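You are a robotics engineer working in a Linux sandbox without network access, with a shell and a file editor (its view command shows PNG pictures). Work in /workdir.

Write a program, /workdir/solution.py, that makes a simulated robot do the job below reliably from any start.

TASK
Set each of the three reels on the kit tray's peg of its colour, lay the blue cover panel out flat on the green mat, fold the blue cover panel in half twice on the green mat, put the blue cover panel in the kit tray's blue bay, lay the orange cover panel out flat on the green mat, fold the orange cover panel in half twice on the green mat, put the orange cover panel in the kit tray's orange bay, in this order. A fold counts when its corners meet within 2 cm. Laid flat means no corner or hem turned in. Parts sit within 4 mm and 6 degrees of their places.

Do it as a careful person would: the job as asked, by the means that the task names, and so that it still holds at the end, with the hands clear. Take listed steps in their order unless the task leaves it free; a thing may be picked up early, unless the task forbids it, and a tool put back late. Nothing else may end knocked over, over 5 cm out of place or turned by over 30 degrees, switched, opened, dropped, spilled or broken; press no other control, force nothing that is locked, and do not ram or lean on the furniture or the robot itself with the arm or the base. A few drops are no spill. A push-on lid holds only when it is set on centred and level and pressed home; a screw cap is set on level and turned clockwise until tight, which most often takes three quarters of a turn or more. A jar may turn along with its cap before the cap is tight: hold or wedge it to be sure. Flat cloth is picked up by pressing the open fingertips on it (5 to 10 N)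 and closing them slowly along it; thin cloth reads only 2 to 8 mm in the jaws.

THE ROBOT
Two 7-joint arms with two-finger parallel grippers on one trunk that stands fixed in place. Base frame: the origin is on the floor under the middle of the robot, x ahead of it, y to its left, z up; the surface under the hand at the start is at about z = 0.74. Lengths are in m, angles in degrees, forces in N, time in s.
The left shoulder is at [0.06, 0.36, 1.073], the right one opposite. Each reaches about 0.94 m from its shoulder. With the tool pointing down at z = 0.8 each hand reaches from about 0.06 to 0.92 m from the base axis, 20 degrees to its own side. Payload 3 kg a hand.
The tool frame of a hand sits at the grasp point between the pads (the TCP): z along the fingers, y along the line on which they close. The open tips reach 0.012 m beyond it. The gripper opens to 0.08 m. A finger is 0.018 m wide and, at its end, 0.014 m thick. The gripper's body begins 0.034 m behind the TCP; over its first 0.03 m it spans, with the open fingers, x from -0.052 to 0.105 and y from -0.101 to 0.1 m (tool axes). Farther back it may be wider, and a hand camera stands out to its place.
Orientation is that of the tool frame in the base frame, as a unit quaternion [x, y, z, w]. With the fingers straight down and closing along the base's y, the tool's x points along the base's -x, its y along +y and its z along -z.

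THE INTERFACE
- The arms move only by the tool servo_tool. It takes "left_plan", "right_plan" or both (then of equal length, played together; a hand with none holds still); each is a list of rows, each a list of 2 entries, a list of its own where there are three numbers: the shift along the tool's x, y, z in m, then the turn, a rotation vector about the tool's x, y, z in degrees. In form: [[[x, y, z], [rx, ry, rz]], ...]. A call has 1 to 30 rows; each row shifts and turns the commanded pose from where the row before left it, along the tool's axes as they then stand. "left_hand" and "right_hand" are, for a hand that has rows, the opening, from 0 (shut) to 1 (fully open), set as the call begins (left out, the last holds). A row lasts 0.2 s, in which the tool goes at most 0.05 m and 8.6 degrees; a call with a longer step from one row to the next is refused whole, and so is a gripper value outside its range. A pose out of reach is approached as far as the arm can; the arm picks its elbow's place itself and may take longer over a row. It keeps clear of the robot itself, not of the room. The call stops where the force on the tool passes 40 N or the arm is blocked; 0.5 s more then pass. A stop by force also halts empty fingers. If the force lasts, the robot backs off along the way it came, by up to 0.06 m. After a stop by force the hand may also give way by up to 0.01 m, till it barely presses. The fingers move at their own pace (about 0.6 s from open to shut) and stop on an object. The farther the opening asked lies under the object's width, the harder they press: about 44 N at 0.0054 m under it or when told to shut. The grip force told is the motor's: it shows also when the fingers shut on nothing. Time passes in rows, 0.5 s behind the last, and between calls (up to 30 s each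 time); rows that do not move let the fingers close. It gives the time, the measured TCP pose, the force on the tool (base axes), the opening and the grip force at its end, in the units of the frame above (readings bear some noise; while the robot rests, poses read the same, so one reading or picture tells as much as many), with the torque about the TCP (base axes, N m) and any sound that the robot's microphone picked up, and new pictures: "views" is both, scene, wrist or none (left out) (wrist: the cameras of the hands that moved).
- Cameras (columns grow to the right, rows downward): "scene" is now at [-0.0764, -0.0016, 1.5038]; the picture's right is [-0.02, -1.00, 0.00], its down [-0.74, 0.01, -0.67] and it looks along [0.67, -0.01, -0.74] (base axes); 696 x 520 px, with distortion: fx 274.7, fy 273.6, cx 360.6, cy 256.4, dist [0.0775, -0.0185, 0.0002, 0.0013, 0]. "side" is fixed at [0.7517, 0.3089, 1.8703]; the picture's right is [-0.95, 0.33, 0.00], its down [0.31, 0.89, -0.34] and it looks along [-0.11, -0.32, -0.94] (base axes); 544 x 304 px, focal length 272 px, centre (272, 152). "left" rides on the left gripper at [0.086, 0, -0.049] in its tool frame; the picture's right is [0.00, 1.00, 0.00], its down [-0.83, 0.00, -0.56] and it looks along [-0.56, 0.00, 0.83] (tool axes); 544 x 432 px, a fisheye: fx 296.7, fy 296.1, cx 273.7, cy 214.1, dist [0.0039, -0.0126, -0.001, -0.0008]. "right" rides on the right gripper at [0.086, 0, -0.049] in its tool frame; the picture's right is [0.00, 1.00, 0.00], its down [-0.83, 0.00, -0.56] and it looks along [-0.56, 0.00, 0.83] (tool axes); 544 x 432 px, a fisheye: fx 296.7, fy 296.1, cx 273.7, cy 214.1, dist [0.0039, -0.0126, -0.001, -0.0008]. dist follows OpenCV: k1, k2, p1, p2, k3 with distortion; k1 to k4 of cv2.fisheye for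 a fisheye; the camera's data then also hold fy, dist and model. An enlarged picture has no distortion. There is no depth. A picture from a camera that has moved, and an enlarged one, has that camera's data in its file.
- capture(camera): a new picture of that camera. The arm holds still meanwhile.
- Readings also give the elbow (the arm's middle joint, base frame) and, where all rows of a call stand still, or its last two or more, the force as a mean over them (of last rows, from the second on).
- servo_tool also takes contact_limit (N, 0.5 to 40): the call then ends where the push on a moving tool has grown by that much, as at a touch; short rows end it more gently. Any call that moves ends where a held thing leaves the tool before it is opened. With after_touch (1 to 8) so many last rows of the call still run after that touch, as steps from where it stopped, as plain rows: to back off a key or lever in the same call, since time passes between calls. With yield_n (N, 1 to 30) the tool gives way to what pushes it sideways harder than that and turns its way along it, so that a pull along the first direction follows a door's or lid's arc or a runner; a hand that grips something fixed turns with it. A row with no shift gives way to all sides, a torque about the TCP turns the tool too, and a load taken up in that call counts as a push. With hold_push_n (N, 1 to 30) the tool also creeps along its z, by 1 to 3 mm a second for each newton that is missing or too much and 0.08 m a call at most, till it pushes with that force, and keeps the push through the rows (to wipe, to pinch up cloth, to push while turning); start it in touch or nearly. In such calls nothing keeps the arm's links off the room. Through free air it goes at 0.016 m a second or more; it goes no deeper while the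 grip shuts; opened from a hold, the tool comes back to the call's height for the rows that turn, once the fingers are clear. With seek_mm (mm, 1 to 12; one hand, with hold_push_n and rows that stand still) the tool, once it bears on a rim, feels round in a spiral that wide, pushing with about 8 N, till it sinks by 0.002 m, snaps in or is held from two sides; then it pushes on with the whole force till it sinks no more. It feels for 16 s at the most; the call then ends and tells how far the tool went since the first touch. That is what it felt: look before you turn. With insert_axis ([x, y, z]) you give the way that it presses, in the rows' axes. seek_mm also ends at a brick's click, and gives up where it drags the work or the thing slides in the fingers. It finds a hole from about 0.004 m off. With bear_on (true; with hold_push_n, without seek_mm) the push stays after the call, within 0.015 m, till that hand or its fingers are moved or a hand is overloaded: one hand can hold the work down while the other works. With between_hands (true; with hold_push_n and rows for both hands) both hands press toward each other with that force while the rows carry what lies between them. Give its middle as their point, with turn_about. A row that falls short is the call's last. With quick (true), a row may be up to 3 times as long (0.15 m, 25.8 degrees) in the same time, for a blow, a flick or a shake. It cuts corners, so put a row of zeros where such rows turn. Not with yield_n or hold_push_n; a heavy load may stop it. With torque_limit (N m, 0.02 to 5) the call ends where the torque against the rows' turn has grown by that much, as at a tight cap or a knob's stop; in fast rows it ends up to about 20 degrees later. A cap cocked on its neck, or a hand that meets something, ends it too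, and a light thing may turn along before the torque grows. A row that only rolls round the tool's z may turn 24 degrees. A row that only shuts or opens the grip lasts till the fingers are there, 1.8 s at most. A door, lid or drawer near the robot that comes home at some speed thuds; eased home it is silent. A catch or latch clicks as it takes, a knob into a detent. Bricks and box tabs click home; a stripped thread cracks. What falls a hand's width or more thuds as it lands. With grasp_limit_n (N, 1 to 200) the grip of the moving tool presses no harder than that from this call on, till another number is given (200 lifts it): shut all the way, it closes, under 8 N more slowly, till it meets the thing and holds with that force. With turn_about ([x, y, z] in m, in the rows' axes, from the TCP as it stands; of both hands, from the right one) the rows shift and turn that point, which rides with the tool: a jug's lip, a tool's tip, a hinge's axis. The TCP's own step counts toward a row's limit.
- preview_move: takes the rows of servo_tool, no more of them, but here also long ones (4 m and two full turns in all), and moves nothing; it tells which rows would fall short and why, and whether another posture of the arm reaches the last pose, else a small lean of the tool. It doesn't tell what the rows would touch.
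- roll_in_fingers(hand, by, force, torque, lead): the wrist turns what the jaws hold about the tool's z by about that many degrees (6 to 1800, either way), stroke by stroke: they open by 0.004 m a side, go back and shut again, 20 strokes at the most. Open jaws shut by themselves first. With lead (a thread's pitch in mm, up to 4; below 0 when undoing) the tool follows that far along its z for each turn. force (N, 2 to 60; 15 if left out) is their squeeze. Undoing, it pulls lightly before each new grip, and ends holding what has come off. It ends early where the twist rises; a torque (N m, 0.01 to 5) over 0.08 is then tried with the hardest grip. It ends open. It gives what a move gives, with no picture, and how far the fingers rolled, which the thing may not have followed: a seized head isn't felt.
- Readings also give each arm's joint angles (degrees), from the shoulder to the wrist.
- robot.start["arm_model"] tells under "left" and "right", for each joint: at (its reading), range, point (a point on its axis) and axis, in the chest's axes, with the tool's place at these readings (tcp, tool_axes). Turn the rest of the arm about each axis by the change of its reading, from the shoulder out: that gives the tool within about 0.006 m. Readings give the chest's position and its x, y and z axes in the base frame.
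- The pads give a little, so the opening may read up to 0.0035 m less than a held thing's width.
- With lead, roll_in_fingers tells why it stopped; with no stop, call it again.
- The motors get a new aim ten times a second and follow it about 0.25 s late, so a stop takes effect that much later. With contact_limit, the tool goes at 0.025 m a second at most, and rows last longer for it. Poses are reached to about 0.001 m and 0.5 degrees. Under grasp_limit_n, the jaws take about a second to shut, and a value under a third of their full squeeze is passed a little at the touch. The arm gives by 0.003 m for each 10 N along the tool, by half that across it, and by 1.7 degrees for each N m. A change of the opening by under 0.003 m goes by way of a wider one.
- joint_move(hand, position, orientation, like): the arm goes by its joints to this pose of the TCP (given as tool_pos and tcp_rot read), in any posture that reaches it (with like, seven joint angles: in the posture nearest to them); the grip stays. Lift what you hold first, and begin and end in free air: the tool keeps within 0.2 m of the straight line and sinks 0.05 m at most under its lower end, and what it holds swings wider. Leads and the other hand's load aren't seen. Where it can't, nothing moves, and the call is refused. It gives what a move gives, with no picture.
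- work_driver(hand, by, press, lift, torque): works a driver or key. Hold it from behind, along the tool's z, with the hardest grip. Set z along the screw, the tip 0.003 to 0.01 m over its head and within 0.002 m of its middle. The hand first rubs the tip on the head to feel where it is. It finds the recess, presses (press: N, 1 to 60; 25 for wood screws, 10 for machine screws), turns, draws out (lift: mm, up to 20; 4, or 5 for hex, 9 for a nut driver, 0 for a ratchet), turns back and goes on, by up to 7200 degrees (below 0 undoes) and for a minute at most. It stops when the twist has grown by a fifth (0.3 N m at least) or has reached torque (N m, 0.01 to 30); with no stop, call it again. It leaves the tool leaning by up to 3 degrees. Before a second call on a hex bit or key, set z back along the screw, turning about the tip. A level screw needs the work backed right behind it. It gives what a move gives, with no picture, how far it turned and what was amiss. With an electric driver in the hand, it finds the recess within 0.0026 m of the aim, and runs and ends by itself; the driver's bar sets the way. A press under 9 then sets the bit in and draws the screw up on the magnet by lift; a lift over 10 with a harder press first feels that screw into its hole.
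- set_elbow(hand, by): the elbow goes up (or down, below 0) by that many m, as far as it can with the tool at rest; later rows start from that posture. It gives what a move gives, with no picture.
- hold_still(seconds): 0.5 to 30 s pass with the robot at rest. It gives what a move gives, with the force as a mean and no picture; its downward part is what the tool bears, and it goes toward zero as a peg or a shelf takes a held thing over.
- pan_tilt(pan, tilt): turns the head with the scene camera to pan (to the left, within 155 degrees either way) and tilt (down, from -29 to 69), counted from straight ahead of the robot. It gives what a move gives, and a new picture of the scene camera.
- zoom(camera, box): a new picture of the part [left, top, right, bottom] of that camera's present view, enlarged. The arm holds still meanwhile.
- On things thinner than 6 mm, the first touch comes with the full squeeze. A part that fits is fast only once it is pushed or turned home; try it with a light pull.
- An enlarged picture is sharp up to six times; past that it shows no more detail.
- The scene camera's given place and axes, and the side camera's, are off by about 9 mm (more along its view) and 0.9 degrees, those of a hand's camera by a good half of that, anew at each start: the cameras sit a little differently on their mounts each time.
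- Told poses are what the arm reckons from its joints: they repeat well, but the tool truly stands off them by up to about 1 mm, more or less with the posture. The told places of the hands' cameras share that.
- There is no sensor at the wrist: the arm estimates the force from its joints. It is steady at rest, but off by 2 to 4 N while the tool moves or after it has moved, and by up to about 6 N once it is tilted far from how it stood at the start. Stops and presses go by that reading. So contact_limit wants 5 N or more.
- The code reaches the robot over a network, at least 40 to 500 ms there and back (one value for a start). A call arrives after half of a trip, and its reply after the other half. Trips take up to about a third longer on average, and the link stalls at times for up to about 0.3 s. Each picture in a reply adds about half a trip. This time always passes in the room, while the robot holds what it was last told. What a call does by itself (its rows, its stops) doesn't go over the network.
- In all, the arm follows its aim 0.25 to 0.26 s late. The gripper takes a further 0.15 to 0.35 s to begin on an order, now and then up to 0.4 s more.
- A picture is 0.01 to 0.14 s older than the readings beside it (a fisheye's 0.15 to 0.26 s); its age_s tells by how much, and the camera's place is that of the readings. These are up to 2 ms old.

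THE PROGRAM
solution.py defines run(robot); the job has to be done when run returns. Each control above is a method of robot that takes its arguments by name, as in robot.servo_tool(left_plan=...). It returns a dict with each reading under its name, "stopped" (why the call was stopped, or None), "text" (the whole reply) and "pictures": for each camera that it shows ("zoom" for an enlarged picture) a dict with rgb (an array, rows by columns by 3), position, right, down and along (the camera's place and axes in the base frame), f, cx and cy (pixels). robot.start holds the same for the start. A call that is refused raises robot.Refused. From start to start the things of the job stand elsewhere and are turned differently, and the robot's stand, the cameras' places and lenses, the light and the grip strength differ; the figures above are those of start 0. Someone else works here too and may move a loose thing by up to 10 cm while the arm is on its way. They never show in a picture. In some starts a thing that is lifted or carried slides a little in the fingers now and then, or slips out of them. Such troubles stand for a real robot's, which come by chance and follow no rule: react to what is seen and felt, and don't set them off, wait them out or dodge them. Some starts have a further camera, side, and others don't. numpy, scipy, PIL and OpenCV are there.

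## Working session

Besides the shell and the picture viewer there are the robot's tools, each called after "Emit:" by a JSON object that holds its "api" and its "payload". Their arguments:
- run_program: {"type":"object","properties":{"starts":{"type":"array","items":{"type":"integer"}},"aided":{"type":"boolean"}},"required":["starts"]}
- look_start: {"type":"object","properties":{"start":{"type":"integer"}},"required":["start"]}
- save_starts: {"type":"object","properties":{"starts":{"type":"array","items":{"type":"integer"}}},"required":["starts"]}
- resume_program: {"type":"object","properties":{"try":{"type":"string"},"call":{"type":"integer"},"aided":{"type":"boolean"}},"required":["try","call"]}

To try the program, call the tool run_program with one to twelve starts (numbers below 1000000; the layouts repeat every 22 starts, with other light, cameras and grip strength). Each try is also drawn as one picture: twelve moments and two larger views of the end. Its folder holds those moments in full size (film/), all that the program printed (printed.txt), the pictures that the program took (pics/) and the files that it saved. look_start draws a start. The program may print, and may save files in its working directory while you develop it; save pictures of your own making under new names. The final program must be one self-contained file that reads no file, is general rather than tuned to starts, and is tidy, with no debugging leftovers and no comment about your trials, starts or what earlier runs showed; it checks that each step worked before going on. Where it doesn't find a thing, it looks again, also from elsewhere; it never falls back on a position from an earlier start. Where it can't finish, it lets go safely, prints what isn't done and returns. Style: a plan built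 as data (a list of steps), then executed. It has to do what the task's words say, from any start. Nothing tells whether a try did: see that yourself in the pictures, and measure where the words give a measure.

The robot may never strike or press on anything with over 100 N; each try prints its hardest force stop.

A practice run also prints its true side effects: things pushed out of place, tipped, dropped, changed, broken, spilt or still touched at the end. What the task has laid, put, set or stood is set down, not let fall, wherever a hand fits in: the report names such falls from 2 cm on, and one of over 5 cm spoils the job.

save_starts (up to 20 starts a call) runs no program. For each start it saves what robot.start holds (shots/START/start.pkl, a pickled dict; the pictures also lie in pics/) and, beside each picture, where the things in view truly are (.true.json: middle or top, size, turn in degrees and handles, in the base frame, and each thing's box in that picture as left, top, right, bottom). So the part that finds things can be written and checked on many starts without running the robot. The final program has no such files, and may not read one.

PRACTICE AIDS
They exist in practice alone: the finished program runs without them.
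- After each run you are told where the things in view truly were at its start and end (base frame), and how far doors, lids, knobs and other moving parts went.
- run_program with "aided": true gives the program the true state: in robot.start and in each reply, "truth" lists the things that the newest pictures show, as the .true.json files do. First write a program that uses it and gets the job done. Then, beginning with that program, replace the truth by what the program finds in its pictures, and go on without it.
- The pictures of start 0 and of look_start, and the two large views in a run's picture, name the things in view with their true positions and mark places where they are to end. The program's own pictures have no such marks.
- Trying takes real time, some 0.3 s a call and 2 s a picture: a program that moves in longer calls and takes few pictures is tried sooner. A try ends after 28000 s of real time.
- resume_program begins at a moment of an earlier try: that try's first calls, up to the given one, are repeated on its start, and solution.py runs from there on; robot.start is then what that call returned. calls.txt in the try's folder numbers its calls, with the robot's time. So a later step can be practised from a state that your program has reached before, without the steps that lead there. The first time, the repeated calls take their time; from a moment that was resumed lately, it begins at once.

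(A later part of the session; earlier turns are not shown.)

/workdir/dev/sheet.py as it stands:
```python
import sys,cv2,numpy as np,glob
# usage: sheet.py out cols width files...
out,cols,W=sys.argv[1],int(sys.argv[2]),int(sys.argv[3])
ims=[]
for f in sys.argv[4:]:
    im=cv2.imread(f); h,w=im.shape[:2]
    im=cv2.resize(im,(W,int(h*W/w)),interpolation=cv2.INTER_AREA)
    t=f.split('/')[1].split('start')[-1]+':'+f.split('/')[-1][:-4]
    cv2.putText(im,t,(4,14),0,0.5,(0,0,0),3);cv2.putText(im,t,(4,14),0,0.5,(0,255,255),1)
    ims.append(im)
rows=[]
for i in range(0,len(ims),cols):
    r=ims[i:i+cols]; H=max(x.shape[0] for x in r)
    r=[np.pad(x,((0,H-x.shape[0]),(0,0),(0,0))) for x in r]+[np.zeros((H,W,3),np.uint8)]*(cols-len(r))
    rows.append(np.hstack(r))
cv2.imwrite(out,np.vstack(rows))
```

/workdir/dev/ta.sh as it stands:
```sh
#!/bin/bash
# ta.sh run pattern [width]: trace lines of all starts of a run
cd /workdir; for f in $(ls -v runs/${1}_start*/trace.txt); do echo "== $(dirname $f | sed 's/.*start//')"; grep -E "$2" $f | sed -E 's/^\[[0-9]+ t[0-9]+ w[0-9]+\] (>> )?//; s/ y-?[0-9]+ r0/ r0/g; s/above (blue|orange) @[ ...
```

Emit:
{"api": "run_program", "payload": {"starts": [0,1,2,4,9,6,10,12,13,16,19,21], "aided": true}}

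```text
start 0: the program ran to its end; ended at 796 s after 393 calls; force stops 0; side effects: none; picture: runs/075_start0/film.png
truly, at the start (base frame, m): kit tray middle [0.657, -0.388, 0.775], turned 120.0 degrees; orange thread reel middle [0.601, -0.057, 0.767], turned 143.0 degrees; blue thread reel middle [0.888, -0.082, 0.765], turned -56.0 degrees; elastic reel middle [0.875, 0.017, 0.757], turned 139.0 degrees; blue cover panel middle [0.517, 0.331, 0.74], its own corners [[0.384, 0.517, 0.737], [0.377, 0.177, 0.711], [0.642, 0.15, 0.742], [0.664, 0.491, 0.741]], 100% lying open; green mat top [0.59, 0.015, 0.742], turned -90.0 degrees; kit tray's blue bay top [0.757, -0.331, 0.744], turned 120.0 degrees; orange cover panel middle [0.797, 0.333, 0.741], its own corners [[0.959, 0.171, 0.74], [0.925, 0.51, 0.74], [0.644, 0.49, 0.743], [0.678, 0.152, 0.742]], 100% lying open; kit tray's orange bay top [0.557, -0.446, 0.744], turned 120.0 degrees
truly, at the end (base frame, m): kit tray middle [0.66, -0.367, 0.775], turned 120.0 degrees; orange thread reel middle [0.621, -0.299, 0.791], turned 142.0 degrees; blue thread reel middle [0.699, -0.434, 0.791], turned -49.0 degrees; elastic reel middle [0.66, -0.366, 0.783], turned 140.0 degrees; blue cover panel middle [0.761, -0.313, 0.751], its own corners [[0.746, -0.426, 0.744], [0.756, -0.411, 0.746], [0.808, -0.367, 0.746], [0.754, -0.412, 0.744]], 25% lying open; green mat top [0.59, 0.015, 0.742], turned -90.0 degrees; kit tray's blue bay top [0.76, -0.31, 0.744], turned 120.0 degrees; orange cover panel middle [0.557, -0.433, 0.749], its own corners [[0.548, -0.331, 0.744], [0.562, -0.337, 0.745], [0.594, -0.327, 0.744], [0.572, -0.342, 0.752]], 28% lying open; kit tray's orange bay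 top [0.559, -0.424, 0.744], turned 120.0 degrees
set reel 3 of 3 on its peg: the right hand fell short of [ 7.11000e-01  2.00000e-03  7.79000e-01  2.09278e+02 -2.50000e+01
  0.00000e+00]

start 1: the program ran to its end; ended at 268 s after 161 calls; force stops 0; side effects: none; picture: runs/075_start1/film.png
truly, at the start (base frame, m): kit tray middle [0.573, -0.367, 0.777], turned -100.0 degrees; orange thread reel middle [0.483, 0.008, 0.767], turned 112.0 degrees; blue thread reel middle [0.779, -0.116, 0.765], turned -84.0 degrees; elastic reel middle [0.687, -0.154, 0.757], turned 28.0 degrees; blue cover panel middle [0.36, 0.196, 0.739], its own corners [[0.226, 0.366, 0.705], [0.232, 0.026, 0.718], [0.503, 0.03, 0.742], [0.488, 0.371, 0.742]], 100% lying open; green mat top [0.44, -0.135, 0.742], turned -90.0 degrees; kit tray's blue bay top [0.459, -0.348, 0.746], turned -100.0 degrees; orange cover panel middle [0.593, 0.208, 0.741], its own corners [[0.777, 0.072, 0.74], [0.693, 0.402, 0.74], [0.418, 0.341, 0.743], [0.502, 0.011, 0.742]], 100% lying open; kit tray's orange bay top [0.687, -0.386, 0.745], turned -100.0 degrees
truly, at the end (base frame, m): kit tray middle [0.58, -0.495, 0.775], turned -98.0 degrees; orange thread reel middle [0.569, -0.572, 0.791], turned 107.0 degrees; blue thread reel middle [0.591, -0.418, 0.791], turned -81.0 degrees; elastic reel middle [0.581, -0.495, 0.783], turned 62.0 degrees; blue cover panel middle [0.375, -0.049, 0.743], its own corners [[0.227, 0.035, 0.735], [0.232, 0.025, 0.735], [0.513, 0.034, 0.742], [0.508, 0.034, 0.743]], 52% lying open; green mat top [0.44, -0.135, 0.742], turned -90.0 degrees; kit tray's blue bay top [0.466, -0.479, 0.744], turned -98.0 degrees; orange cover panel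 middle [0.728, 0.174, 0.74], its own corners [[0.86, -0.014, 0.74], [0.886, 0.327, 0.74], [0.605, 0.356, 0.741], [0.58, 0.016, 0.742]], 100% lying open; kit tray's orange bay top [0.694, -0.512, 0.744], turned -98.0 degrees
set reel 3 of 3 on its peg: the right hand fell short of [ 7.79000e-01 -1.17000e-01  7.70000e-01  1.91696e+02 -2.50000e+01
  0.00000e+00]
fold the blue panel in half again: the left hand fell short of [ 2.88e-01  1.80e-02  7.78e-01 -9.00e+01 -1.30e+01 -2.20e+01]

start 2: the program ran to its end; ended at 282 s after 169 calls; force stops 8, the hardest at 55 N; side effects: none; picture: runs/075_start2/film.png
truly, at the start (base frame, m): kit tray middle [0.556, -0.322, 0.775], turned 68.0 degrees; orange thread reel middle [0.707, -0.012, 0.765], turned -157.0 degrees; blue thread reel middle [0.518, 0.053, 0.767], turned -137.0 degrees; elastic reel middle [0.524, -0.054, 0.759], turned 80.0 degrees; blue cover panel middle [0.36, 0.404, 0.739], its own corners [[0.219, 0.562, 0.695], [0.236, 0.224, 0.735], [0.516, 0.25, 0.744], [0.473, 0.589, 0.741]], 100% lying open; green mat top [0.44, 0.065, 0.742], turned -90.0 degrees; kit tray's blue bay top [0.663, -0.365, 0.744], turned 68.0 degrees; orange cover panel middle [0.611, 0.384, 0.741], its own corners [[0.788, 0.239, 0.74], [0.721, 0.573, 0.74], [0.443, 0.525, 0.742], [0.511, 0.191, 0.742]], 100% lying open; kit tray's orange bay top [0.449, -0.279, 0.744], turned 68.0 degrees
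truly, at the end (base frame, m): kit tray middle [0.563, -0.354, 0.775], turned -81.0 degrees; orange thread reel middle [0.574, -0.43, 0.791], turned 49.0 degrees; blue thread reel middle [0.55, -0.276, 0.791], turned 70.0 degrees; elastic reel middle [0.562, -0.353, 0.783], turned -65.0 degrees; blue cover panel middle [0.434, 0.06, 0.742], its own corners [[0.285, 0.234, 0.742], [0.293, -0.105, 0.742], [0.574, -0.107, 0.742], [0.567, 0.231, 0.743]], 100% lying open; green mat top [0.44, 0.065, 0.742], turned -90.0 degrees; kit tray's blue bay top [0.449, -0.371, 0.744], turned -81.0 degrees; orange cover panel middle [0.728, 0.375, 0.74], its own corners [[0.859, 0.187, 0.74], [0.886, 0.527, 0.74], [0.605, 0.557, 0.741], [0.579, 0.217, 0.742]], 100% lying open; kit tray's orange bay top [0.677, -0.336, 0.744], turned -81.0 degrees
set reel 3 of 3 on its peg: the right hand fell short of [ 7.05000e-01 -1.20000e-02  7.70000e-01  1.93942e+02 -2.50000e+01
  0.00000e+00]
fold the blue panel in half: the fingers did not get hold of the cloth
fold the blue panel in half: the fingers did not get hold of the cloth

start 4: the program ran to its end; ended at 637 s after 372 calls; force stops 2, the hardest at 40 N; side effects: none; picture: runs/075_start4/film.png
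truly, at the start (base frame, m): kit tray middle [0.611, -0.382, 0.775], turned 113.0 degrees; orange thread reel middle [0.543, -0.133, 0.767], turned -99.0 degrees; blue thread reel middle [0.846, 0.064, 0.765], turned -121.0 degrees; elastic reel middle [0.831, -0.036, 0.757], turned 49.0 degrees; blue cover panel middle [0.405, 0.334, 0.739], its own corners [[0.269, 0.498, 0.696], [0.283, 0.159, 0.721], [0.555, 0.174, 0.742], [0.525, 0.514, 0.742]], 99% lying open; green mat top [0.49, 0.015, 0.742], turned -90.0 degrees; kit tray's blue bay top [0.717, -0.337, 0.744], turned 113.0 degrees; orange cover panel middle [0.693, 0.365, 0.741], its own corners [[0.784, 0.154, 0.74], [0.878, 0.482, 0.74], [0.609, 0.567, 0.741], [0.516, 0.24, 0.741]], 100% lying open; kit tray's orange bay top [0.504, -0.427, 0.744], turned 113.0 degrees
truly, at the end (base frame, m): kit tray middle [0.61, -0.377, 0.775], turned 112.0 degrees; orange thread reel middle [0.582, -0.304, 0.791], turned -78.0 degrees; blue thread reel middle [0.639, -0.449, 0.791], turned -128.0 degrees; elastic reel middle [0.61, -0.376, 0.783], turned 48.0 degrees; blue cover panel middle [0.718, -0.329, 0.751], its own corners [[0.667, -0.432, 0.744], [0.693, -0.424, 0.745], [0.668, -0.409, 0.744], [0.724, -0.424, 0.747]], 26% lying open; green mat top [0.49, 0.015, 0.742], turned -90.0 degrees; kit tray's blue bay top [0.718, -0.335, 0.744], turned 112.0 degrees; orange cover panel middle [0.506, -0.423, 0.748], its own corners [[0.537, -0.314, 0.744], [0.528, -0.319, 0.745], [0.537, -0.325, 0.746], [0.525, -0.337, 0.746]], 26% lying open; kit tray's orange bay top [0.503, -0.419, 0.744], turned 112.0 degrees
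set reel 1 of 3 on its peg: the jaws missed the orange reel
fold the blue panel in half: the fingers did not get hold of the cloth

start 9: the program ran to its end; ended at 828 s after 402 calls; force stops 2, the hardest at 60 N; side effects: none; picture: runs/075_start9/film.png
truly, at the start (base frame, m): kit tray middle [0.647, -0.317, 0.776], turned -132.0 degrees; orange thread reel middle [0.7, 0.163, 0.765], turned 152.0 degrees; blue thread reel middle [0.532, 0.018, 0.767], turned -61.0 degrees; elastic reel middle [0.765, 0.017, 0.757], turned 91.0 degrees; blue cover panel middle [0.421, 0.371, 0.74], its own corners [[0.292, 0.561, 0.74], [0.277, 0.222, 0.71], [0.54, 0.187, 0.744], [0.571, 0.527, 0.741]], 100% lying open; green mat top [0.49, 0.015, 0.742], turned -90.0 degrees; kit tray's blue bay top [0.561, -0.239, 0.746], turned -132.0 degrees; orange cover panel middle [0.69, 0.361, 0.741], its own corners [[0.771, 0.148, 0.74], [0.878, 0.472, 0.74], [0.612, 0.566, 0.741], [0.51, 0.24, 0.741]], 100% lying open; kit tray's orange bay top [0.732, -0.394, 0.745], turned -132.0 degrees
truly, at the end (base frame, m): kit tray middle [0.651, -0.314, 0.776], turned -134.0 degrees; orange thread reel middle [0.597, -0.369, 0.792], turned 144.0 degrees; blue thread reel middle [0.705, -0.258, 0.793], turned -63.0 degrees; elastic reel middle [0.651, -0.313, 0.784], turned 90.0 degrees; blue cover panel middle [0.595, -0.258, 0.754], its own corners [[0.694, -0.244, 0.773], [0.695, -0.24, 0.775], [0.679, -0.244, 0.756], [0.685, -0.237, 0.768]], 25% lying open; green mat top [0.49, 0.015, 0.742], turned -90.0 degrees; kit tray's blue bay top [0.568, -0.233, 0.746], turned -134.0 degrees; orange cover panel middle [0.745, -0.408, 0.748], its own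 corners [[0.635, -0.424, 0.745], [0.643, -0.427, 0.746], [0.64, -0.417, 0.746], [0.652, -0.428, 0.747]], 26% lying open; kit tray's orange bay top [0.734, -0.394, 0.745], turned -134.0 degrees
put the tray back: a move was stopped in row 5 (right hand): the held thing left the tool; the commanded pose is now the measured one

start 6: the program ran to its end; ended at 282 s after 173 calls; force stops 1, the hardest at 40 N; side effects: none; picture: runs/075_start6/film.png
truly, at the start (base frame, m): kit tray middle [0.602, -0.413, 0.775], turned -95.0 degrees; orange thread reel middle [0.634, -0.15, 0.765], turned 151.0 degrees; blue thread reel middle [0.659, -0.08, 0.765], turned -173.0 degrees; elastic reel middle [0.727, 0.016, 0.757], turned 134.0 degrees; blue cover panel middle [0.361, 0.309, 0.739], its own corners [[0.219, 0.458, 0.688], [0.246, 0.123, 0.738], [0.524, 0.163, 0.74], [0.465, 0.499, 0.741]], 100% lying open; green mat top [0.44, -0.035, 0.742], turned -90.0 degrees; kit tray's blue bay top [0.487, -0.403, 0.744], turned -95.0 degrees; orange cover panel middle [0.625, 0.292, 0.741], its own corners [[0.743, 0.096, 0.74], [0.793, 0.433, 0.74], [0.515, 0.482, 0.741], [0.466, 0.145, 0.742]], 100% lying open; kit tray's orange bay top [0.717, -0.423, 0.744], turned -95.0 degrees
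truly, at the end (base frame, m): kit tray middle [0.602, -0.413, 0.775], turned -95.0 degrees; orange thread reel middle [0.594, -0.491, 0.791], turned 156.0 degrees; blue thread reel middle [0.608, -0.335, 0.791], turned -172.0 degrees; elastic reel middle [0.68, -0.183, 0.757], turned -123.0 degrees; blue cover panel middle [0.375, -0.032, 0.743], its own corners [[0.226, 0.05, 0.735], [0.231, 0.042, 0.736], [0.512, 0.051, 0.742], [0.507, 0.05, 0.744]], 52% lying open; green mat top [0.44, -0.035, 0.742], turned -90.0 degrees; kit tray's blue bay top [0.487, -0.403, 0.744], turned -95.0 degrees; orange cover panel middle [0.738, 0.262, 0.74], its own corners [[0.858, 0.066, 0.74], [0.904, 0.405, 0.74], [0.625, 0.449, 0.741], [0.581, 0.112, 0.742]], 100% lying open; kit tray's orange bay top [0.717, -0.423, 0.744], turned -95.0 degrees
truly, parts that move: top grey cabinet drawer slides from 0 (shut) to 315 (open) mm: 0 at the start, 0 to 0 on the way, 0 at the end
set reel 3 of 3 on its peg: the right hand fell short of [ 7.25000e-01  1.70000e-02  7.77000e-01  1.67053e+02 -2.50000e+01
  0.00000e+00]
set reel 3 of 3 on its peg: a move was stopped in row 7 (right hand): the held thing left the tool; the commanded pose is now the measured one
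set reel 3 of 3 on its peg: a move was stopped in row 7 (right hand): the held thing left the tool; the commanded pose is now the measured one
set reel 3 of 3 on its peg: a move was stopped in row 14 (right hand): the held thing left the tool; the commanded pose is now the measured one
fold the blue panel in half again: the left hand fell short of [ 2.52e-01  3.30e-02  7.49e-01 -9.00e+01 -1.30e+01 -2.20e+01]

start 10: the program ran to its end; ended at 741 s after 401 calls; force stops 0; side effects: none; picture: runs/075_start10/film.png
truly, at the start (base frame, m): kit tray middle [0.695, -0.374, 0.776], turned 92.0 degrees; orange thread reel middle [0.848, -0.078, 0.765], turned 99.0 degrees; blue thread reel middle [0.784, -0.01, 0.765], turned 16.0 degrees; elastic reel middle [0.612, -0.151, 0.759], turned 82.0 degrees; blue cover panel middle [0.507, 0.22, 0.739], its own corners [[0.377, 0.388, 0.7], [0.382, 0.048, 0.718], [0.653, 0.057, 0.742], [0.631, 0.397, 0.742]], 99% lying open; green mat top [0.59, -0.085, 0.742], turned -90.0 degrees; kit tray's blue bay top [0.81, -0.371, 0.745], turned 92.0 degrees; orange cover panel middle [0.757, 0.22, 0.741], its own corners [[0.924, 0.063, 0.74], [0.88, 0.401, 0.74], [0.599, 0.373, 0.743], [0.643, 0.035, 0.742]], 100% lying open; kit tray's orange bay top [0.579, -0.377, 0.745], turned 92.0 degrees
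truly, at the end (base frame, m): kit tray middle [0.694, -0.375, 0.776], turned 92.0 degrees; orange thread reel middle [0.692, -0.297, 0.793], turned 116.0 degrees; blue thread reel middle [0.697, -0.453, 0.791], turned 17.0 degrees; elastic reel middle [0.695, -0.375, 0.784], turned 78.0 degrees; blue cover panel middle [0.817, -0.371, 0.748], its own corners [[0.743, -0.451, 0.745], [0.762, -0.45, 0.747], [0.768, -0.462, 0.745], [0.766, -0.463, 0.747]], 28% lying open; green mat top [0.59, -0.085, 0.742], turned -90.0 degrees; kit tray's blue bay top [0.81, -0.371, 0.745], turned 92.0 degrees; orange cover panel middle [0.572, -0.385, 0.748], its own corners [[0.645, -0.306, 0.746], [0.64, -0.301, 0.746], [0.641, -0.308, 0.747], [0.63, -0.312, 0.749]], 26% lying open; kit tray's orange bay top [0.579, -0.379, 0.745], turned 92.0 degrees

start 12: the program ran to its end; ended at 629 s after 374 calls; force stops 0; side effects: none; picture: runs/075_start12/film.png
truly, at the start (base frame, m): kit tray middle [0.639, -0.469, 0.775], turned -97.0 degrees; orange thread reel middle [0.749, -0.094, 0.765], turned 39.0 degrees; blue thread reel middle [0.598, -0.12, 0.767], turned 58.0 degrees; elastic reel middle [0.492, -0.195, 0.759], turned -102.0 degrees; blue cover panel middle [0.434, 0.261, 0.741], its own corners [[0.291, 0.44, 0.74], [0.288, 0.098, 0.738], [0.569, 0.088, 0.743], [0.572, 0.429, 0.74]], 100% lying open; green mat top [0.49, -0.085, 0.742], turned -90.0 degrees; kit tray's blue bay top [0.524, -0.455, 0.744], turned -97.0 degrees; orange cover panel middle [0.663, 0.282, 0.741], its own corners [[0.784, 0.087, 0.74], [0.828, 0.425, 0.74], [0.55, 0.47, 0.741], [0.506, 0.132, 0.741]], 100% lying open; kit tray's orange bay top [0.753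, -0.483, 0.744], turned -97.0 degrees
truly, at the end (base frame, m): kit tray middle [0.547, -0.413, 0.775], turned 90.0 degrees; orange thread reel middle [0.548, -0.335, 0.791], turned -132.0 degrees; blue thread reel middle [0.547, -0.491, 0.791], turned -108.0 degrees; elastic reel middle [0.548, -0.413, 0.783], turned 87.0 degrees; blue cover panel middle [0.652, -0.399, 0.749], its own corners [[0.575, -0.466, 0.744], [0.606, -0.485, 0.765], [0.607, -0.461, 0.744], [0.581, -0.468, 0.745]], 27% lying open; green mat top [0.49, -0.085, 0.742], turned -90.0 degrees; kit tray's blue bay top [0.663, -0.413, 0.744], turned 90.0 degrees; orange cover panel middle [0.496, 0.286, 0.741], its own corners [[0.683, 0.153, 0.74], [0.591, 0.481, 0.74], [0.318, 0.413, 0.741], [0.442, 0.168, 0.74]], 100% lying open; kit tray's orange bay top [0.432, -0.412, 0.744], turned 90.0 degrees
truly, parts that move: top grey cabinet drawer slides from 0 (shut) to 315 (open) mm: 0 at the start, 0 to 0 on the way, 0 at the end
set reel 2 of 3 on its peg: the blue reel is no longer where it was
lay the orange panel out flat on the mat: the orange panel does not come onto the mat
lay the orange panel out flat on the mat: the orange panel does not come onto the mat

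start 13: the program ran to its end; ended at 732 s after 426 calls; force stops 5, the hardest at 44 N; side effects: none; picture: runs/075_start13/film.png
truly, at the start (base frame, m): kit tray middle [0.541, -0.359, 0.775], turned -80.0 degrees; orange thread reel middle [0.708, 0.066, 0.765], turned 81.0 degrees; blue thread reel middle [0.58, -0.104, 0.767], turned 163.0 degrees; elastic reel middle [0.497, -0.058, 0.759], turned 34.0 degrees; blue cover panel middle [0.406, 0.372, 0.739], its own corners [[0.278, 0.549, 0.709], [0.282, 0.209, 0.705], [0.541, 0.199, 0.744], [0.542, 0.541, 0.741]], 100% lying open; green mat top [0.49, 0.015, 0.742], turned -90.0 degrees; kit tray's blue bay top [0.428, -0.379, 0.744], turned -80.0 degrees; orange cover panel middle [0.696, 0.285, 0.741], its own corners [[0.87, 0.136, 0.74], [0.81, 0.472, 0.74], [0.531, 0.43, 0.743], [0.592, 0.096, 0.742]], 100% lying open; kit tray's orange bay top [0.655, -0.339, 0.744], turned -80.0 degrees
truly, at the end (base frame, m): kit tray middle [0.54, -0.339, 0.775], turned -85.0 degrees; orange thread reel middle [0.592, -0.3, 0.769], turned 76.0 degrees; blue thread reel middle [0.533, -0.26, 0.791], turned 154.0 degrees; elastic reel middle [0.539, -0.338, 0.783], turned 137.0 degrees; blue cover panel middle [0.423, -0.357, 0.751], its own corners [[0.497, -0.279, 0.744], [0.475, -0.28, 0.746], [0.471, -0.271, 0.744], [0.467, -0.268, 0.745]], 25% lying open; green mat top [0.49, 0.015, 0.742], turned -90.0 degrees; kit tray's blue bay top [0.424, -0.348, 0.744], turned -85.0 degrees; orange cover panel middle [0.669, -0.318, 0.75], its own corners [[0.606, -0.409, 0.744], [0.612, -0.402, 0.745], [0.607, -0.392, 0.745], [0.615, -0.394, 0.748]], 24% lying open; kit tray's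 orange bay top [0.655, -0.329, 0.744], turned -85.0 degrees
set reel 3 of 3 on its peg: a move was stopped in row 19 (right hand): the held thing left the tool; the commanded pose is now the measured one
set reel 3 of 3 on its peg: no reel is to be seen on the table
set reel 3 of 3 on its peg: no reel is to be seen on the table
set reel 3 of 3 on its peg: no reel is to be seen on the table
put the tray back: the tray is not back in its place
put the tray back: the tray is not to be seen

start 16: the program ran to its end; ended at 632 s after 345 calls; force stops 4, the hardest at 62 N; side effects: none; picture: runs/075_start16/film.png
truly, at the start (base frame, m): kit tray middle [0.586, -0.357, 0.775], turned -98.0 degrees; orange thread reel middle [0.76, -0.068, 0.765], turned 114.0 degrees; blue thread reel middle [0.618, -0.146, 0.767], turned -35.0 degrees; elastic reel middle [0.561, 0.019, 0.759], turned -138.0 degrees; blue cover panel middle [0.42, 0.382, 0.74], its own corners [[0.272, 0.552, 0.722], [0.284, 0.211, 0.736], [0.565, 0.217, 0.74], [0.548, 0.558, 0.741]], 100% lying open; green mat top [0.49, 0.015, 0.742], turned -90.0 degrees; kit tray's blue bay top [0.472, -0.34, 0.744], turned -98.0 degrees; orange cover panel middle [0.637, 0.272, 0.741], its own corners [[0.771, 0.086, 0.74], [0.792, 0.427, 0.74], [0.511, 0.452, 0.742], [0.491, 0.112, 0.742]], 100% lying open; kit tray's orange bay top [0.7, -0.374, 0.744], turned -98.0 degrees
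truly, at the end (base frame, m): kit tray middle [0.563, -0.344, 0.775], turned 107.0 degrees; orange thread reel middle [0.541, -0.27, 0.791], turned -43.0 degrees; blue thread reel middle [0.586, -0.418, 0.791], turned 173.0 degrees; elastic reel middle [0.564, -0.344, 0.783], turned 67.0 degrees; blue cover panel middle [0.657, -0.305, 0.749], its own corners [[0.612, -0.408, 0.744], [0.628, -0.398, 0.748], [0.624, -0.392, 0.744], [0.62, -0.403, 0.746]], 27% lying open; green mat top [0.49, 0.015, 0.742], turned -90.0 degrees; kit tray's blue bay top [0.674, -0.311, 0.744], turned 107.0 degrees; orange cover panel middle [0.778, 0.326, 0.74], its own corners [[0.91, 0.138, 0.74], [0.934, 0.479, 0.74], [0.654, 0.506, 0.741], [0.63, 0.166, 0.742]], 100% lying open; kit tray's orange bay top [0.453, -0.378, 0.744], turned 107.0 degrees
truly, parts that move: top grey cabinet drawer slides from 0 (shut) to 315 (open) mm: 0 at the start, 0 to 0 on the way, 0 at the end
make room for the orange panel: the tray does not stand where it is needed
make room for the orange panel: the tray does not stand where it is needed

start 19: the program ran to its end; ended at 641 s after 362 calls; force stops 2, the hardest at 40 N; side effects: none; picture: runs/075_start19/film.png
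truly, at the start (base frame, m): kit tray middle [0.617, -0.355, 0.776], turned 16.0 degrees; orange thread reel middle [0.778, -0.089, 0.765], turned 7.0 degrees; blue thread reel middle [0.846, -0.058, 0.765], turned 23.0 degrees; elastic reel middle [0.588, -0.005, 0.759], turned 12.0 degrees; blue cover panel middle [0.473, 0.31, 0.74], its own corners [[0.321, 0.467, 0.709], [0.349, 0.13, 0.738], [0.629, 0.156, 0.743], [0.587, 0.495, 0.74]], 100% lying open; green mat top [0.54, -0.035, 0.742], turned -90.0 degrees; kit tray's blue bay top [0.648, -0.466, 0.745], turned 16.0 degrees; orange cover panel middle [0.703, 0.349, 0.741], its own corners [[0.872, 0.194, 0.74], [0.823, 0.532, 0.74], [0.543, 0.499, 0.742], [0.592, 0.162, 0.743]], 100% lying open; kit tray's orange bay top [0.586, -0.244, 0.746], turned 16.0 degrees
truly, at the end (base frame, m): kit tray middle [0.624, -0.357, 0.776], turned 16.0 degrees; orange thread reel middle [0.699, -0.336, 0.792], turned 1.0 degrees; blue thread reel middle [0.549, -0.379, 0.792], turned 16.0 degrees; elastic reel middle [0.623, -0.357, 0.784], turned 9.0 degrees; blue cover panel middle [0.654, -0.473, 0.748], its own corners [[0.554, -0.428, 0.745], [0.561, -0.443, 0.75], [0.56, -0.449, 0.745], [0.553, -0.44, 0.745]], 28% lying open; green mat top [0.54, -0.035, 0.742], turned -90.0 degrees; kit tray's blue bay top [0.656, -0.468, 0.745], turned 16.0 degrees; orange cover panel middle [0.58, -0.241, 0.751], its own corners [[0.678, -0.285, 0.746], [0.676, -0.276, 0.747], [0.677, -0.283, 0.747], [0.67, -0.27, 0.748]], 26% lying open; kit tray's orange bay top [0.592, -0.246, 0.746], turned 16.0 degrees

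start 21: the program ran to its end; ended at 805 s after 429 calls; force stops 13, the hardest at 55 N; side effects: none; picture: runs/075_start21/film.png
truly, at the start (base frame, m): kit tray middle [0.654, -0.374, 0.775], turned -97.0 degrees; orange thread reel middle [0.479, -0.041, 0.767], turned -141.0 degrees; blue thread reel middle [0.444, -0.156, 0.767], turned -84.0 degrees; elastic reel middle [0.747, -0.009, 0.757], turned 157.0 degrees; blue cover panel middle [0.412, 0.35, 0.739], its own corners [[0.269, 0.497, 0.688], [0.299, 0.162, 0.738], [0.577, 0.206, 0.743], [0.514, 0.541, 0.741]], 100% lying open; green mat top [0.49, 0.015, 0.742], turned -90.0 degrees; kit tray's blue bay top [0.539, -0.359, 0.744], turned -97.0 degrees; orange cover panel middle [0.685, 0.273, 0.741], its own corners [[0.757, 0.055, 0.74], [0.88, 0.374, 0.74], [0.62, 0.482, 0.741], [0.497, 0.165, 0.742]], 100% lying open; kit tray's orange bay top [0.768, -0.388, 0.744], turned -97.0 degrees
truly, at the end (base frame, m): kit tray middle [0.657, -0.378, 0.775], turned -98.0 degrees; orange thread reel middle [0.647, -0.454, 0.791], turned -143.0 degrees; blue thread reel middle [0.668, -0.301, 0.791], turned -79.0 degrees; elastic reel middle [0.657, -0.377, 0.783], turned 150.0 degrees; blue cover panel middle [0.572, -0.392, 0.753], its own corners [[0.635, -0.328, 0.744], [0.629, -0.312, 0.774], [0.63, -0.34, 0.744], [0.635, -0.329, 0.744]], 24% lying open; green mat top [0.49, 0.015, 0.742], turned -90.0 degrees; kit tray's blue bay top [0.543, -0.362, 0.744], turned -98.0 degrees; orange cover panel middle [0.79, -0.384, 0.748], its own corners [[0.695, -0.452, 0.744], [0.707, -0.451, 0.746], [0.711, -0.448, 0.746], [0.726, -0.457, 0.746]], 26% lying open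; kit tray's orange bay top [0.772, -0.393, 0.744], turned -98.0 degrees
set reel 3 of 3 on its peg: the right hand fell short of [ 7.30000e-01 -2.70000e-02  7.77000e-01  1.79495e+02 -2.50000e+01
  0.00000e+00]
fold the blue panel in half: the fingers did not get hold of the cloth
put the tray back: a move was stopped in row 5 (right hand): the held thing left the tool; the commanded pose is now the measured one
```

```bash
cd /workdir; dev/ta.sh 075 'VARIANT|overhangs|fold1|fold2|scooped|hang|laid|stowed|TROUBLE|False|lying|stood' 125 | sed "s/'limit': //; s/'depth': //; s/'clamp': //"
```

```text
== 0
VARIANT blue {200, 0.038, 0.005}
fold1 near -4,11 far -4,-1 ang 1.8 top12
overhangs 19,13
fold2 MAX 17 8,6,2 -1,-3,6 -2,-2,0 -7,-2,1 top22
scooped l:-35,16,17 r0.60 F3 w2.9 r:-35,-113,16 r0.56 F3 w6.3 MAX 18 9,8,0 -3,-2,3 -5,-3,0 -2,-5,1 top24
hang w 3,3 120,98,100,109 MAX 28  l[44,41,12,76,0,53,-36] r[-2,-8,-8,143,16,49,-111]
laid w 3,3 MAX 87  l[52,52,10,92,-2,26,-31] r[-5,16,1,155,53,16,-147]
stowed MAX 83  -93,-66,0 -84,-49,2 -73,16,3 -85,-53,0  top28
VARIANT orange {200, 0.03, 0.005}
fold1 near -6,4 far -7,-3 ang 6.9 top15
overhangs 17,9
fold2 MAX 28 -0,6,0 -11,4,1 17,-0,0 -5,-9,8 top22
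scooped l:-43,27,16 r0.58 F5 w7.0 r:-27,-108,16 r0.57 F3 w8.3 MAX 29 -0,5,0 -8,1,1 18,0,0 -9,-7,8 top31
hang w 3,8 131,122,148,104 MAX 44  l[47,42,10,74,2,54,-37] r[-2,-9,-9,142,15,50,-111]
laid w 4,8 MAX 44  l[54,52,8,90,1,27,-32] r[-5,16,-1,156,56,16,-150]
stowed MAX 46  90,-33,0 78,-42,1 71,-75,0 69,-50,8  top26
== 1
VARIANT blue {6, 0.038, 0.005}
fold1 near -5,10 far -5,0 ang 1.8 top11
take_hem TROUBLE the left hand fell short of [ 2.88e-01  1.80e-02  7.78e-01 -9.00e+01 -1.30e+01 -2.20e+01] l:-189,156,8 r0.39
fold_again TROUBLE the left hand fell short of [ 2.88e-01  1.80e-02  7.78e-01 -9.00e+01 -1.30e+01 -2.20e+01] l:-189,156,8 r0.
== fold the blue panel in half again False elbow-wall 0.43 elbowz 1.23
== 2
VARIANT blue {200, 0.03, 0.01}
pinch TROUBLE the fingers did not get hold of the cloth l:-126,2,15 r0.39 F-0 w1.2 r:123,-1,15 r0.66 F3 w0.0
fold_once TROUBLE the fingers did not get hold of the cloth l:-126,2,15 r0.39 F-0 w1.2 r:123,-1,15 r0.66 F3 w0.0
pinch TROUBLE the fingers did not get hold of the cloth l:-126,-0,14 r0.39 F1 w0.0 r:123,-2,14 r0.66 F1 w0.0
fold_once TROUBLE the fingers did not get hold of the cloth l:-126,-0,14 r0.39 F1 w0.0 r:123,-2,14 r0.66 F1 w0.0
== fold the blue panel in half False elbow-wall 0.19 elbowz 1.22
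== 4
take_reel TROUBLE the jaws missed the orange reel r:53,-147,42 r0.53 F3 w0.0
mount_reel TROUBLE the jaws missed the orange reel r:53,-147,42 r0.53 F3 w0.0
VARIANT blue {6, 0.046, 0.01}
pinch TROUBLE the fingers did not get hold of the cloth l:-124,-4,14 r0.46 F4 w5.3 r:125,-6,14 r0.67 F8 w0.0
fold_once TROUBLE the fingers did not get hold of the cloth l:-124,-4,14 r0.46 F4 w5.3 r:125,-6,14 r0.67 F8 w0.0
STOP recover row 1 (left hand): the force on the tool changed by as much as was as l:-125,-5,25 r0.46 F4 w5.3 r:125,-6,14 r0.
fold1 near -4,20 far -8,-0 ang 6.5 top21
overhangs 22,22
fold2 open 0.24 -16,35,7 -72,-57,22 51,30,0 33,42,6 top40
scooped l:-40,18,16 r0.51 F8 w5.6 r:-25,-118,16 r0.48 F5 w4.0 open 0.21 27,34,49 -60,-41,31 50,30,0 24,44,4 top49
hang w 5,4 137,5,141,82 open 0. l[45,42,12,75,0,52,-36] r[-7,-7,-4,144,17,47,-113]
laid w 5,4 open 0. l[52,53,10,89,-1,28,-33] r[-13,16,7,155,48,14,-143]
stowed open 0. -75,-83,0 6,6,20 -54,-75,0 -88,-27,3  top50
VARIANT orange {6, 0.038, 0.01}
fold1 near -6,5 far -7,-3 ang 6.7 top16
overhangs 20,11
fold2 MAX 16 3,4,0 -0,2,1 6,-2,1 -9,-4,3 top24
scooped l:-34,29,15 r0.51 F5 w3.6 r:-22,-106,16 r0.49 F8 w5.9 MAX 19 4,5,0 0,2,1 5,1,1 -10,-8,2 top52
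hang w 4,3 137,123,125,106 MAX 42  l[45,42,13,75,-2,53,-35] r[-4,-8,-7,143,16,49,-112]
laid w 4,3 MAX 26  l[50,53,12,90,-5,27,-29] r[-7,16,1,155,54,16,-148]
stowed MAX 26  86,-70,0 85,-59,1 75,-65,2 69,-50,2  top25
== 6
mount_reel TROUBLE a move was stopped in row 7 (right hand): the held thing left the tool; the commanded pose is now the meas
mount_reel TROUBLE a move was stopped in row 7 (right hand): the held thing left the tool; the commanded pose is now the meas
mount_reel TROUBLE a move was stopped in row 14 (right hand): the held thing left the tool; the commanded pose is now the mea
== set reel 3 of 3 on its peg False elbow-wall 0.29 elbowz 1.10
VARIANT blue {6, 0.038, 0.005}
fold1 near -5,8 far -5,-1 ang 1.8 top13
take_hem TROUBLE the left hand fell short of [ 2.52e-01  3.30e-02  7.49e-01 -9.00e+01 -1.30e+01 -2.20e+01] l:-135,106,106 r0.
fold_again TROUBLE the left hand fell short of [ 2.52e-01  3.30e-02  7.49e-01 -9.00e+01 -1.30e+01 -2.20e+01] l:-135,106,106 r
== fold the blue panel in half again False elbow-wall 0.28 elbowz 1.36
== 9
VARIANT blue {200, 0.038, 0.005}
fold1 near -7,5 far -6,-1 ang 0.6 top13
overhangs 19,11
fold2 MAX 15 7,3,0 -4,-3,8 1,-1,0 -5,1,1 top21
scooped l:-35,23,16 r0.51 F10 w3.0 r:-32,-112,16 r0.48 F8 w3.9 MAX 21 10,4,0 -9,-1,8 2,-3,0 -3,1,1 top25
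hang w 2,3 137,107,139,120 MAX 42  l[48,39,10,79,2,52,-37] r[-7,-11,-4,146,16,48,-111]
laid w 2,3 MAX 27  l[53,51,9,92,-1,26,-32] r[-12,15,6,158,54,14,-149]
stowed MAX 29  -77,-73,0 -80,-45,8 -66,-61,0 -79,-53,0  top28
VARIANT orange {200, 0.03, 0.01}
fold1 near -5,5 far -6,-2 ang 7.1 top15
overhangs 19,9
fold2 MAX 16 4,5,0 -7,3,1 9,-2,1 -5,-5,2 top34
scooped l:-42,26,17 r0.50 F4 w2.5 r:-27,-107,17 r0.48 F3 w9.0 MAX 29 11,2,0 4,-1,1 0,5,1 -16,-7,2 top27
hang w 2,8 139,121,127,102 MAX 45  l[44,35,15,85,-1,50,-36] r[-4,-18,-7,152,14,49,-108]
laid w 2,3 MAX 19  l[52,48,12,100,-6,22,-28] r[-3,13,1,163,70,14,-159]
stowed MAX 17  90,-45,0 83,-40,1 79,-56,0 75,-44,2  top35
shift_tray TROUBLE a move was stopped in row 5 (right hand): the held thing left the tool; the commanded pose is now the meas
== 10
VARIANT blue {200, 0.03, 0.01}
fold1 near -9,4 far -9,1 ang 0.0 top13
overhangs 19,12
fold2 MAX 16 10,0,1 -4,-3,4 2,0,0 -6,3,1 top22
scooped l:-41,123,17 r0.58 F2 w2.9 r:-40,-12,16 r0.55 F3 w2.9 MAX 15 9,2,1 -5,-2,4 3,-2,0 -6,3,1 top25
hang w 3,3 140,106,129,119 MAX 47  l[46,44,13,69,0,57,-40] r[-3,-11,-9,144,15,49,-108]
laid w 3,3 MAX 27  l[52,53,11,90,-2,28,-35] r[-4,15,-1,157,59,15,-150]
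stowed MAX 28  -81,-65,2 -81,-47,5 -93,-40,2 -93,-41,5  top29
VARIANT orange {200, 0.038, 0.005}
fold1 near -7,4 far -7,-3 ang 6.3 top16
overhangs 16,8
fold2 MAX 17 3,6,0 1,1,1 4,-2,1 -6,-5,9 top23
scooped l:-39,126,16 r0.59 F10 w3.8 r:-25,-9,16 r0.57 F11 w3.2 MAX 24 5,10,0 1,4,1 2,-3,2 -7,-10,3 top28
hang w 4,3 140,123,123,106 MAX 38  l[46,42,11,75,1,53,-38] r[-1,-9,-10,144,15,48,-110]
laid w 4,3 MAX 19  l[52,52,10,90,-1,28,-33] r[-6,16,1,156,55,16,-148]
stowed MAX 18  73,-68,2 79,-63,3 72,-63,3 69,-51,5  top26
== 12
take_reel TROUBLE the blue reel is no longer where it was r:54,-60,149 r0.53 F2 w80.2
VARIANT blue {6, 0.046, 0.01}
fold1 near -7,5 far -6,-1 ang 0.6 top13
overhangs 19,10
fold2 MAX 21 11,2,0 -4,-4,13 -1,1,0 -6,2,1 top23
scooped l:-26,123,15 r0.52 F6 w10.3 r:-24,-11,16 r0.48 F6 w11.8 MAX 20 11,3,0 -5,-2,11 -1,-2,0 -6,2,1 top26
hang w 10,11 149,104,148,142 MAX 76  l[43,43,18,75,-6,53,-33] r[0,-12,-13,148,14,47,-111]
laid w 10,11 MAX 38  l[50,53,14,89,-7,28,-28] r[-2,16,-4,157,59,16,-153]
stowed MAX 37  -56,-74,2 -76,-55,26 -53,-54,2 -58,-69,2  top28
VARIANT orange {6, 0.038, 0.005}
== lay the orange panel out flat on the mat False elbow-wall 0.34 elbowz 1.11
== 13
mount_reel TROUBLE a move was stopped in row 19 (right hand): the held thing left the tool; the commanded pose is now the mea
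== set reel 3 of 3 on its peg False elbow-wall 0.23 elbowz 1.17
VARIANT blue {200, 0.038, 0.005}
fold1 near -7,6 far -7,0 ang 0.8 top12
overhangs 19,10
fold2 MAX 14 8,2,2 -4,-4,3 2,1,0 -6,3,1 top22
scooped l:-36,22,16 r0.51 F12 w2.5 r:-30,-113,16 r0.48 F8 w9.7 MAX 21 10,2,1 -11,-1,2 3,-2,0 -3,1,1 top25
hang w 2,9 136,108,141,121 MAX 52  l[47,42,15,76,-6,51,-19] r[-2,-9,-12,143,13,52,-123]
laid w 2,9 MAX 30  l[56,56,10,84,-8,28,-12] r[-6,16,-7,155,47,19,-159]
stowed MAX 35  -68,-78,0 -70,-55,2 -81,-52,0 -84,-48,1  top36
VARIANT orange {200, 0.03, 0.005}
fold1 near -7,6 far -5,-3 ang 7.0 top16
overhangs 19,10
fold2 MAX 17 4,7,0 1,2,1 4,-2,1 -8,-5,3 top21
scooped l:-46,24,18 r0.50 F9 w3.6 r:-30,-110,16 r0.48 F7 w3.2 MAX 21 8,5,0 5,-1,1 -4,0,1 -10,-5,2 top23
hang w 2,3 146,130,130,105 MAX 62  l[52,38,13,80,-4,50,-19] r[-8,-19,-11,152,10,53,-122]
laid w 3,3 MAX 25  l[61,53,9,88,-9,26,-9] r[-9,12,-7,164,53,16,-166]
stowed MAX 19  81,-49,0 74,-42,1 68,-55,0 63,-48,5  top57
shift_tray TROUBLE the tray is not to be seen 
== put the tray back False elbow-wall 0.20 elbowz 1.22
== 16
VARIANT blue {6, 0.038, 0.005}
fold1 near -6,7 far -6,0 ang 1.6 top13
overhangs 20,11
fold2 MAX 14 7,3,1 -2,-6,2 2,1,0 -6,2,1 top22
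scooped l:-35,23,15 r0.51 F6 w3.7 r:-32,-113,15 r0.48 F6 w11.8 MAX 17 8,5,0 -7,-2,2 3,-2,0 -5,-0,1 top25
hang w 4,12 127,101,139,118 MAX 46  l[47,42,10,75,2,53,-40] r[-8,-9,-4,145,18,48,-111]
laid w 4,12 MAX 26  l[52,52,10,91,0,27,-35] r[-12,16,7,157,54,14,-146]
stowed MAX 24  -83,-63,1 -78,-44,2 -60,-60,0 -82,-55,0  top39
== make room for the orange panel False elbow-wall 0.18 elbowz 1.19
== 19
VARIANT blue {200, 0.03, 0.01}
fold1 near -6,6 far -2,0 ang 0.4 top13
overhangs 19,10
fold2 MAX 16 10,-0,0 -3,-4,7 -3,1,0 -5,4,1 top21
scooped l:-42,73,16 r0.55 F5 w6.5 r:-40,-63,16 r0.51 F9 w2.6 MAX 17 12,0,1 -4,-3,5 -3,0,0 -3,3,1 top21
hang w 2,2 137,110,135,129 MAX 45  l[47,42,14,73,-2,54,-32] r[-2,-13,-12,146,13,50,-113]
laid w 3,2 MAX 22  l[55,53,10,89,-4,27,-27] r[-6,15,-3,159,58,16,-156]
stowed MAX 21  -89,-61,0 -86,-46,5 -89,-40,0 -93,-51,0  top22
VARIANT orange {200, 0.038, 0.01}
fold1 near -5,8 far -6,-1 ang 6.5 top16
overhangs 18,11
fold2 MAX 14 3,4,0 -3,2,1 6,-2,0 -7,-5,2 top37
scooped l:-35,78,15 r0.55 F7 w2.3 r:-18,-56,16 r0.53 F6 w3.2 MAX 16 5,3,0 -1,1,1 2,2,2 -7,-7,2 top27
hang w 2,3 136,120,120,101 MAX 37  l[48,42,13,75,-1,53,-33] r[-1,-13,-14,148,13,48,-113]
laid w 2,3 MAX 16  l[54,53,11,89,-5,26,-26] r[-4,14,-4,159,58,16,-156]
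stowed MAX 13  77,-61,0 77,-53,1 75,-63,1 71,-51,2  top24
== 21
VARIANT blue {6, 0.046, 0.01}
pinch TROUBLE the fingers did not get hold of the cloth l:-133,6,15 r0.45 F-3 w0.0 r:118,12,15 r0.67 F4 w2.0
fold_once TROUBLE the fingers did not get hold of the cloth l:-133,6,15 r0.45 F-3 w0.0 r:118,12,15 r0.67 F4 w2.0
fold1 near -8,6 far -5,6 ang -2.5 top13
overhangs 18,11
fold2 MAX 16 9,3,0 -6,-1,3 2,-6,0 -6,5,2 top20
scooped l:-25,11,16 r0.53 F3 w11.1 r:-22,-124,16 r0.48 F6 w3.9 MAX 17 10,1,0 -5,-1,2 0,-5,0 -6,5,1 top32
hang w 11,4 142,102,146,140 MAX 61  l[47,43,9,74,2,53,-37] r[-9,-6,-2,143,17,48,-113]
laid w 11,4 MAX 38  l[53,54,8,88,2,28,-34] r[-15,17,8,154,46,15,-143]
stowed MAX 41  -40,-85,8 -72,-60,1 -34,-65,0 -47,-84,11  top26
VARIANT orange {6, 0.038, 0.01}
fold1 near -6,4 far -6,-3 ang 6.5 top15
overhangs 18,8
fold2 MAX 15 5,2,0 1,-3,1 2,1,1 -8,2,4 top21
scooped l:-33,26,16 r0.51 F2 w3.5 r:-20,-110,17 r0.49 F2 w8.3 MAX 14 5,4,0 1,-2,1 1,-1,2 -7,-1,4 top27
hang w 3,4 141,125,125,104 MAX 42  l[46,40,14,79,-1,52,-38] r[-4,-15,-8,151,14,47,-108]
laid w 3,4 MAX 16  l[52,51,12,94,-4,26,-32] r[-5,14,0,161,66,14,-155]
stowed MAX 18  72,-67,0 69,-60,1 73,-62,2 77,-50,3  top28
shift_tray TROUBLE a move was stopped in row 5 (right hand): the held thing left the tool; the commanded pose is now the meas
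```

```bash
cd /workdir
rm -f dev/s.png; ls runs/075_start9 | grep my_ | sed -n '14,60p' | tr '\n' ' '; fs=""; for n in 9 10 13 16 19 0; do f=$(ls runs/075_start$n/my_*_mv2.png | head -2); g=$(ls runs/075_start$n/my_*see_from_above.png | sed -n '4p'); fs="$fs $f $g"; done; python3 dev/sheet.py dev/s.png 6 330 $fs
```

```text
my_051_mount_reel.png my_053_overview.png my_055_take_reel.png my_064_take_reel.png my_069_mount_reel.png my_076_mount_reel.png my_078_overview.png my_081_shift_tray.png my_090_overview.png my_091_see_panel.png my_099_see_panel.png my_100_see_panel.png my_108_see_panel.png my_117_see_panel.png my_118_see_panel.png my_119_see_panel.png my_129_pinch.png my_137_see_from_above.png my_148_shot.png my_160_see_from_above.png my_162_overview.png my_164_see_from_above.png my_182__scooped.png my_185__mv2.png my_187__mv2.png my_196_see_from_above.png my_198_overview.png my_201_shift_tray.png my_210_overview.png my_213_shift_tray.png my_222_overview.png my_225_shift_tray.png my_234_overview.png my_235_see_panel.png my_244_see_panel.png my_253_see_panel.png my_254_see_panel.png my_255_see_panel.png my_264_pinch.png my_272_see_from_above.png my_283_shot.png my_295_see_from_above.png my_297_overview.png my_300_shift_tray.png my_309_overview.png my_312_shift_tray.png my_321_overview.png 
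```

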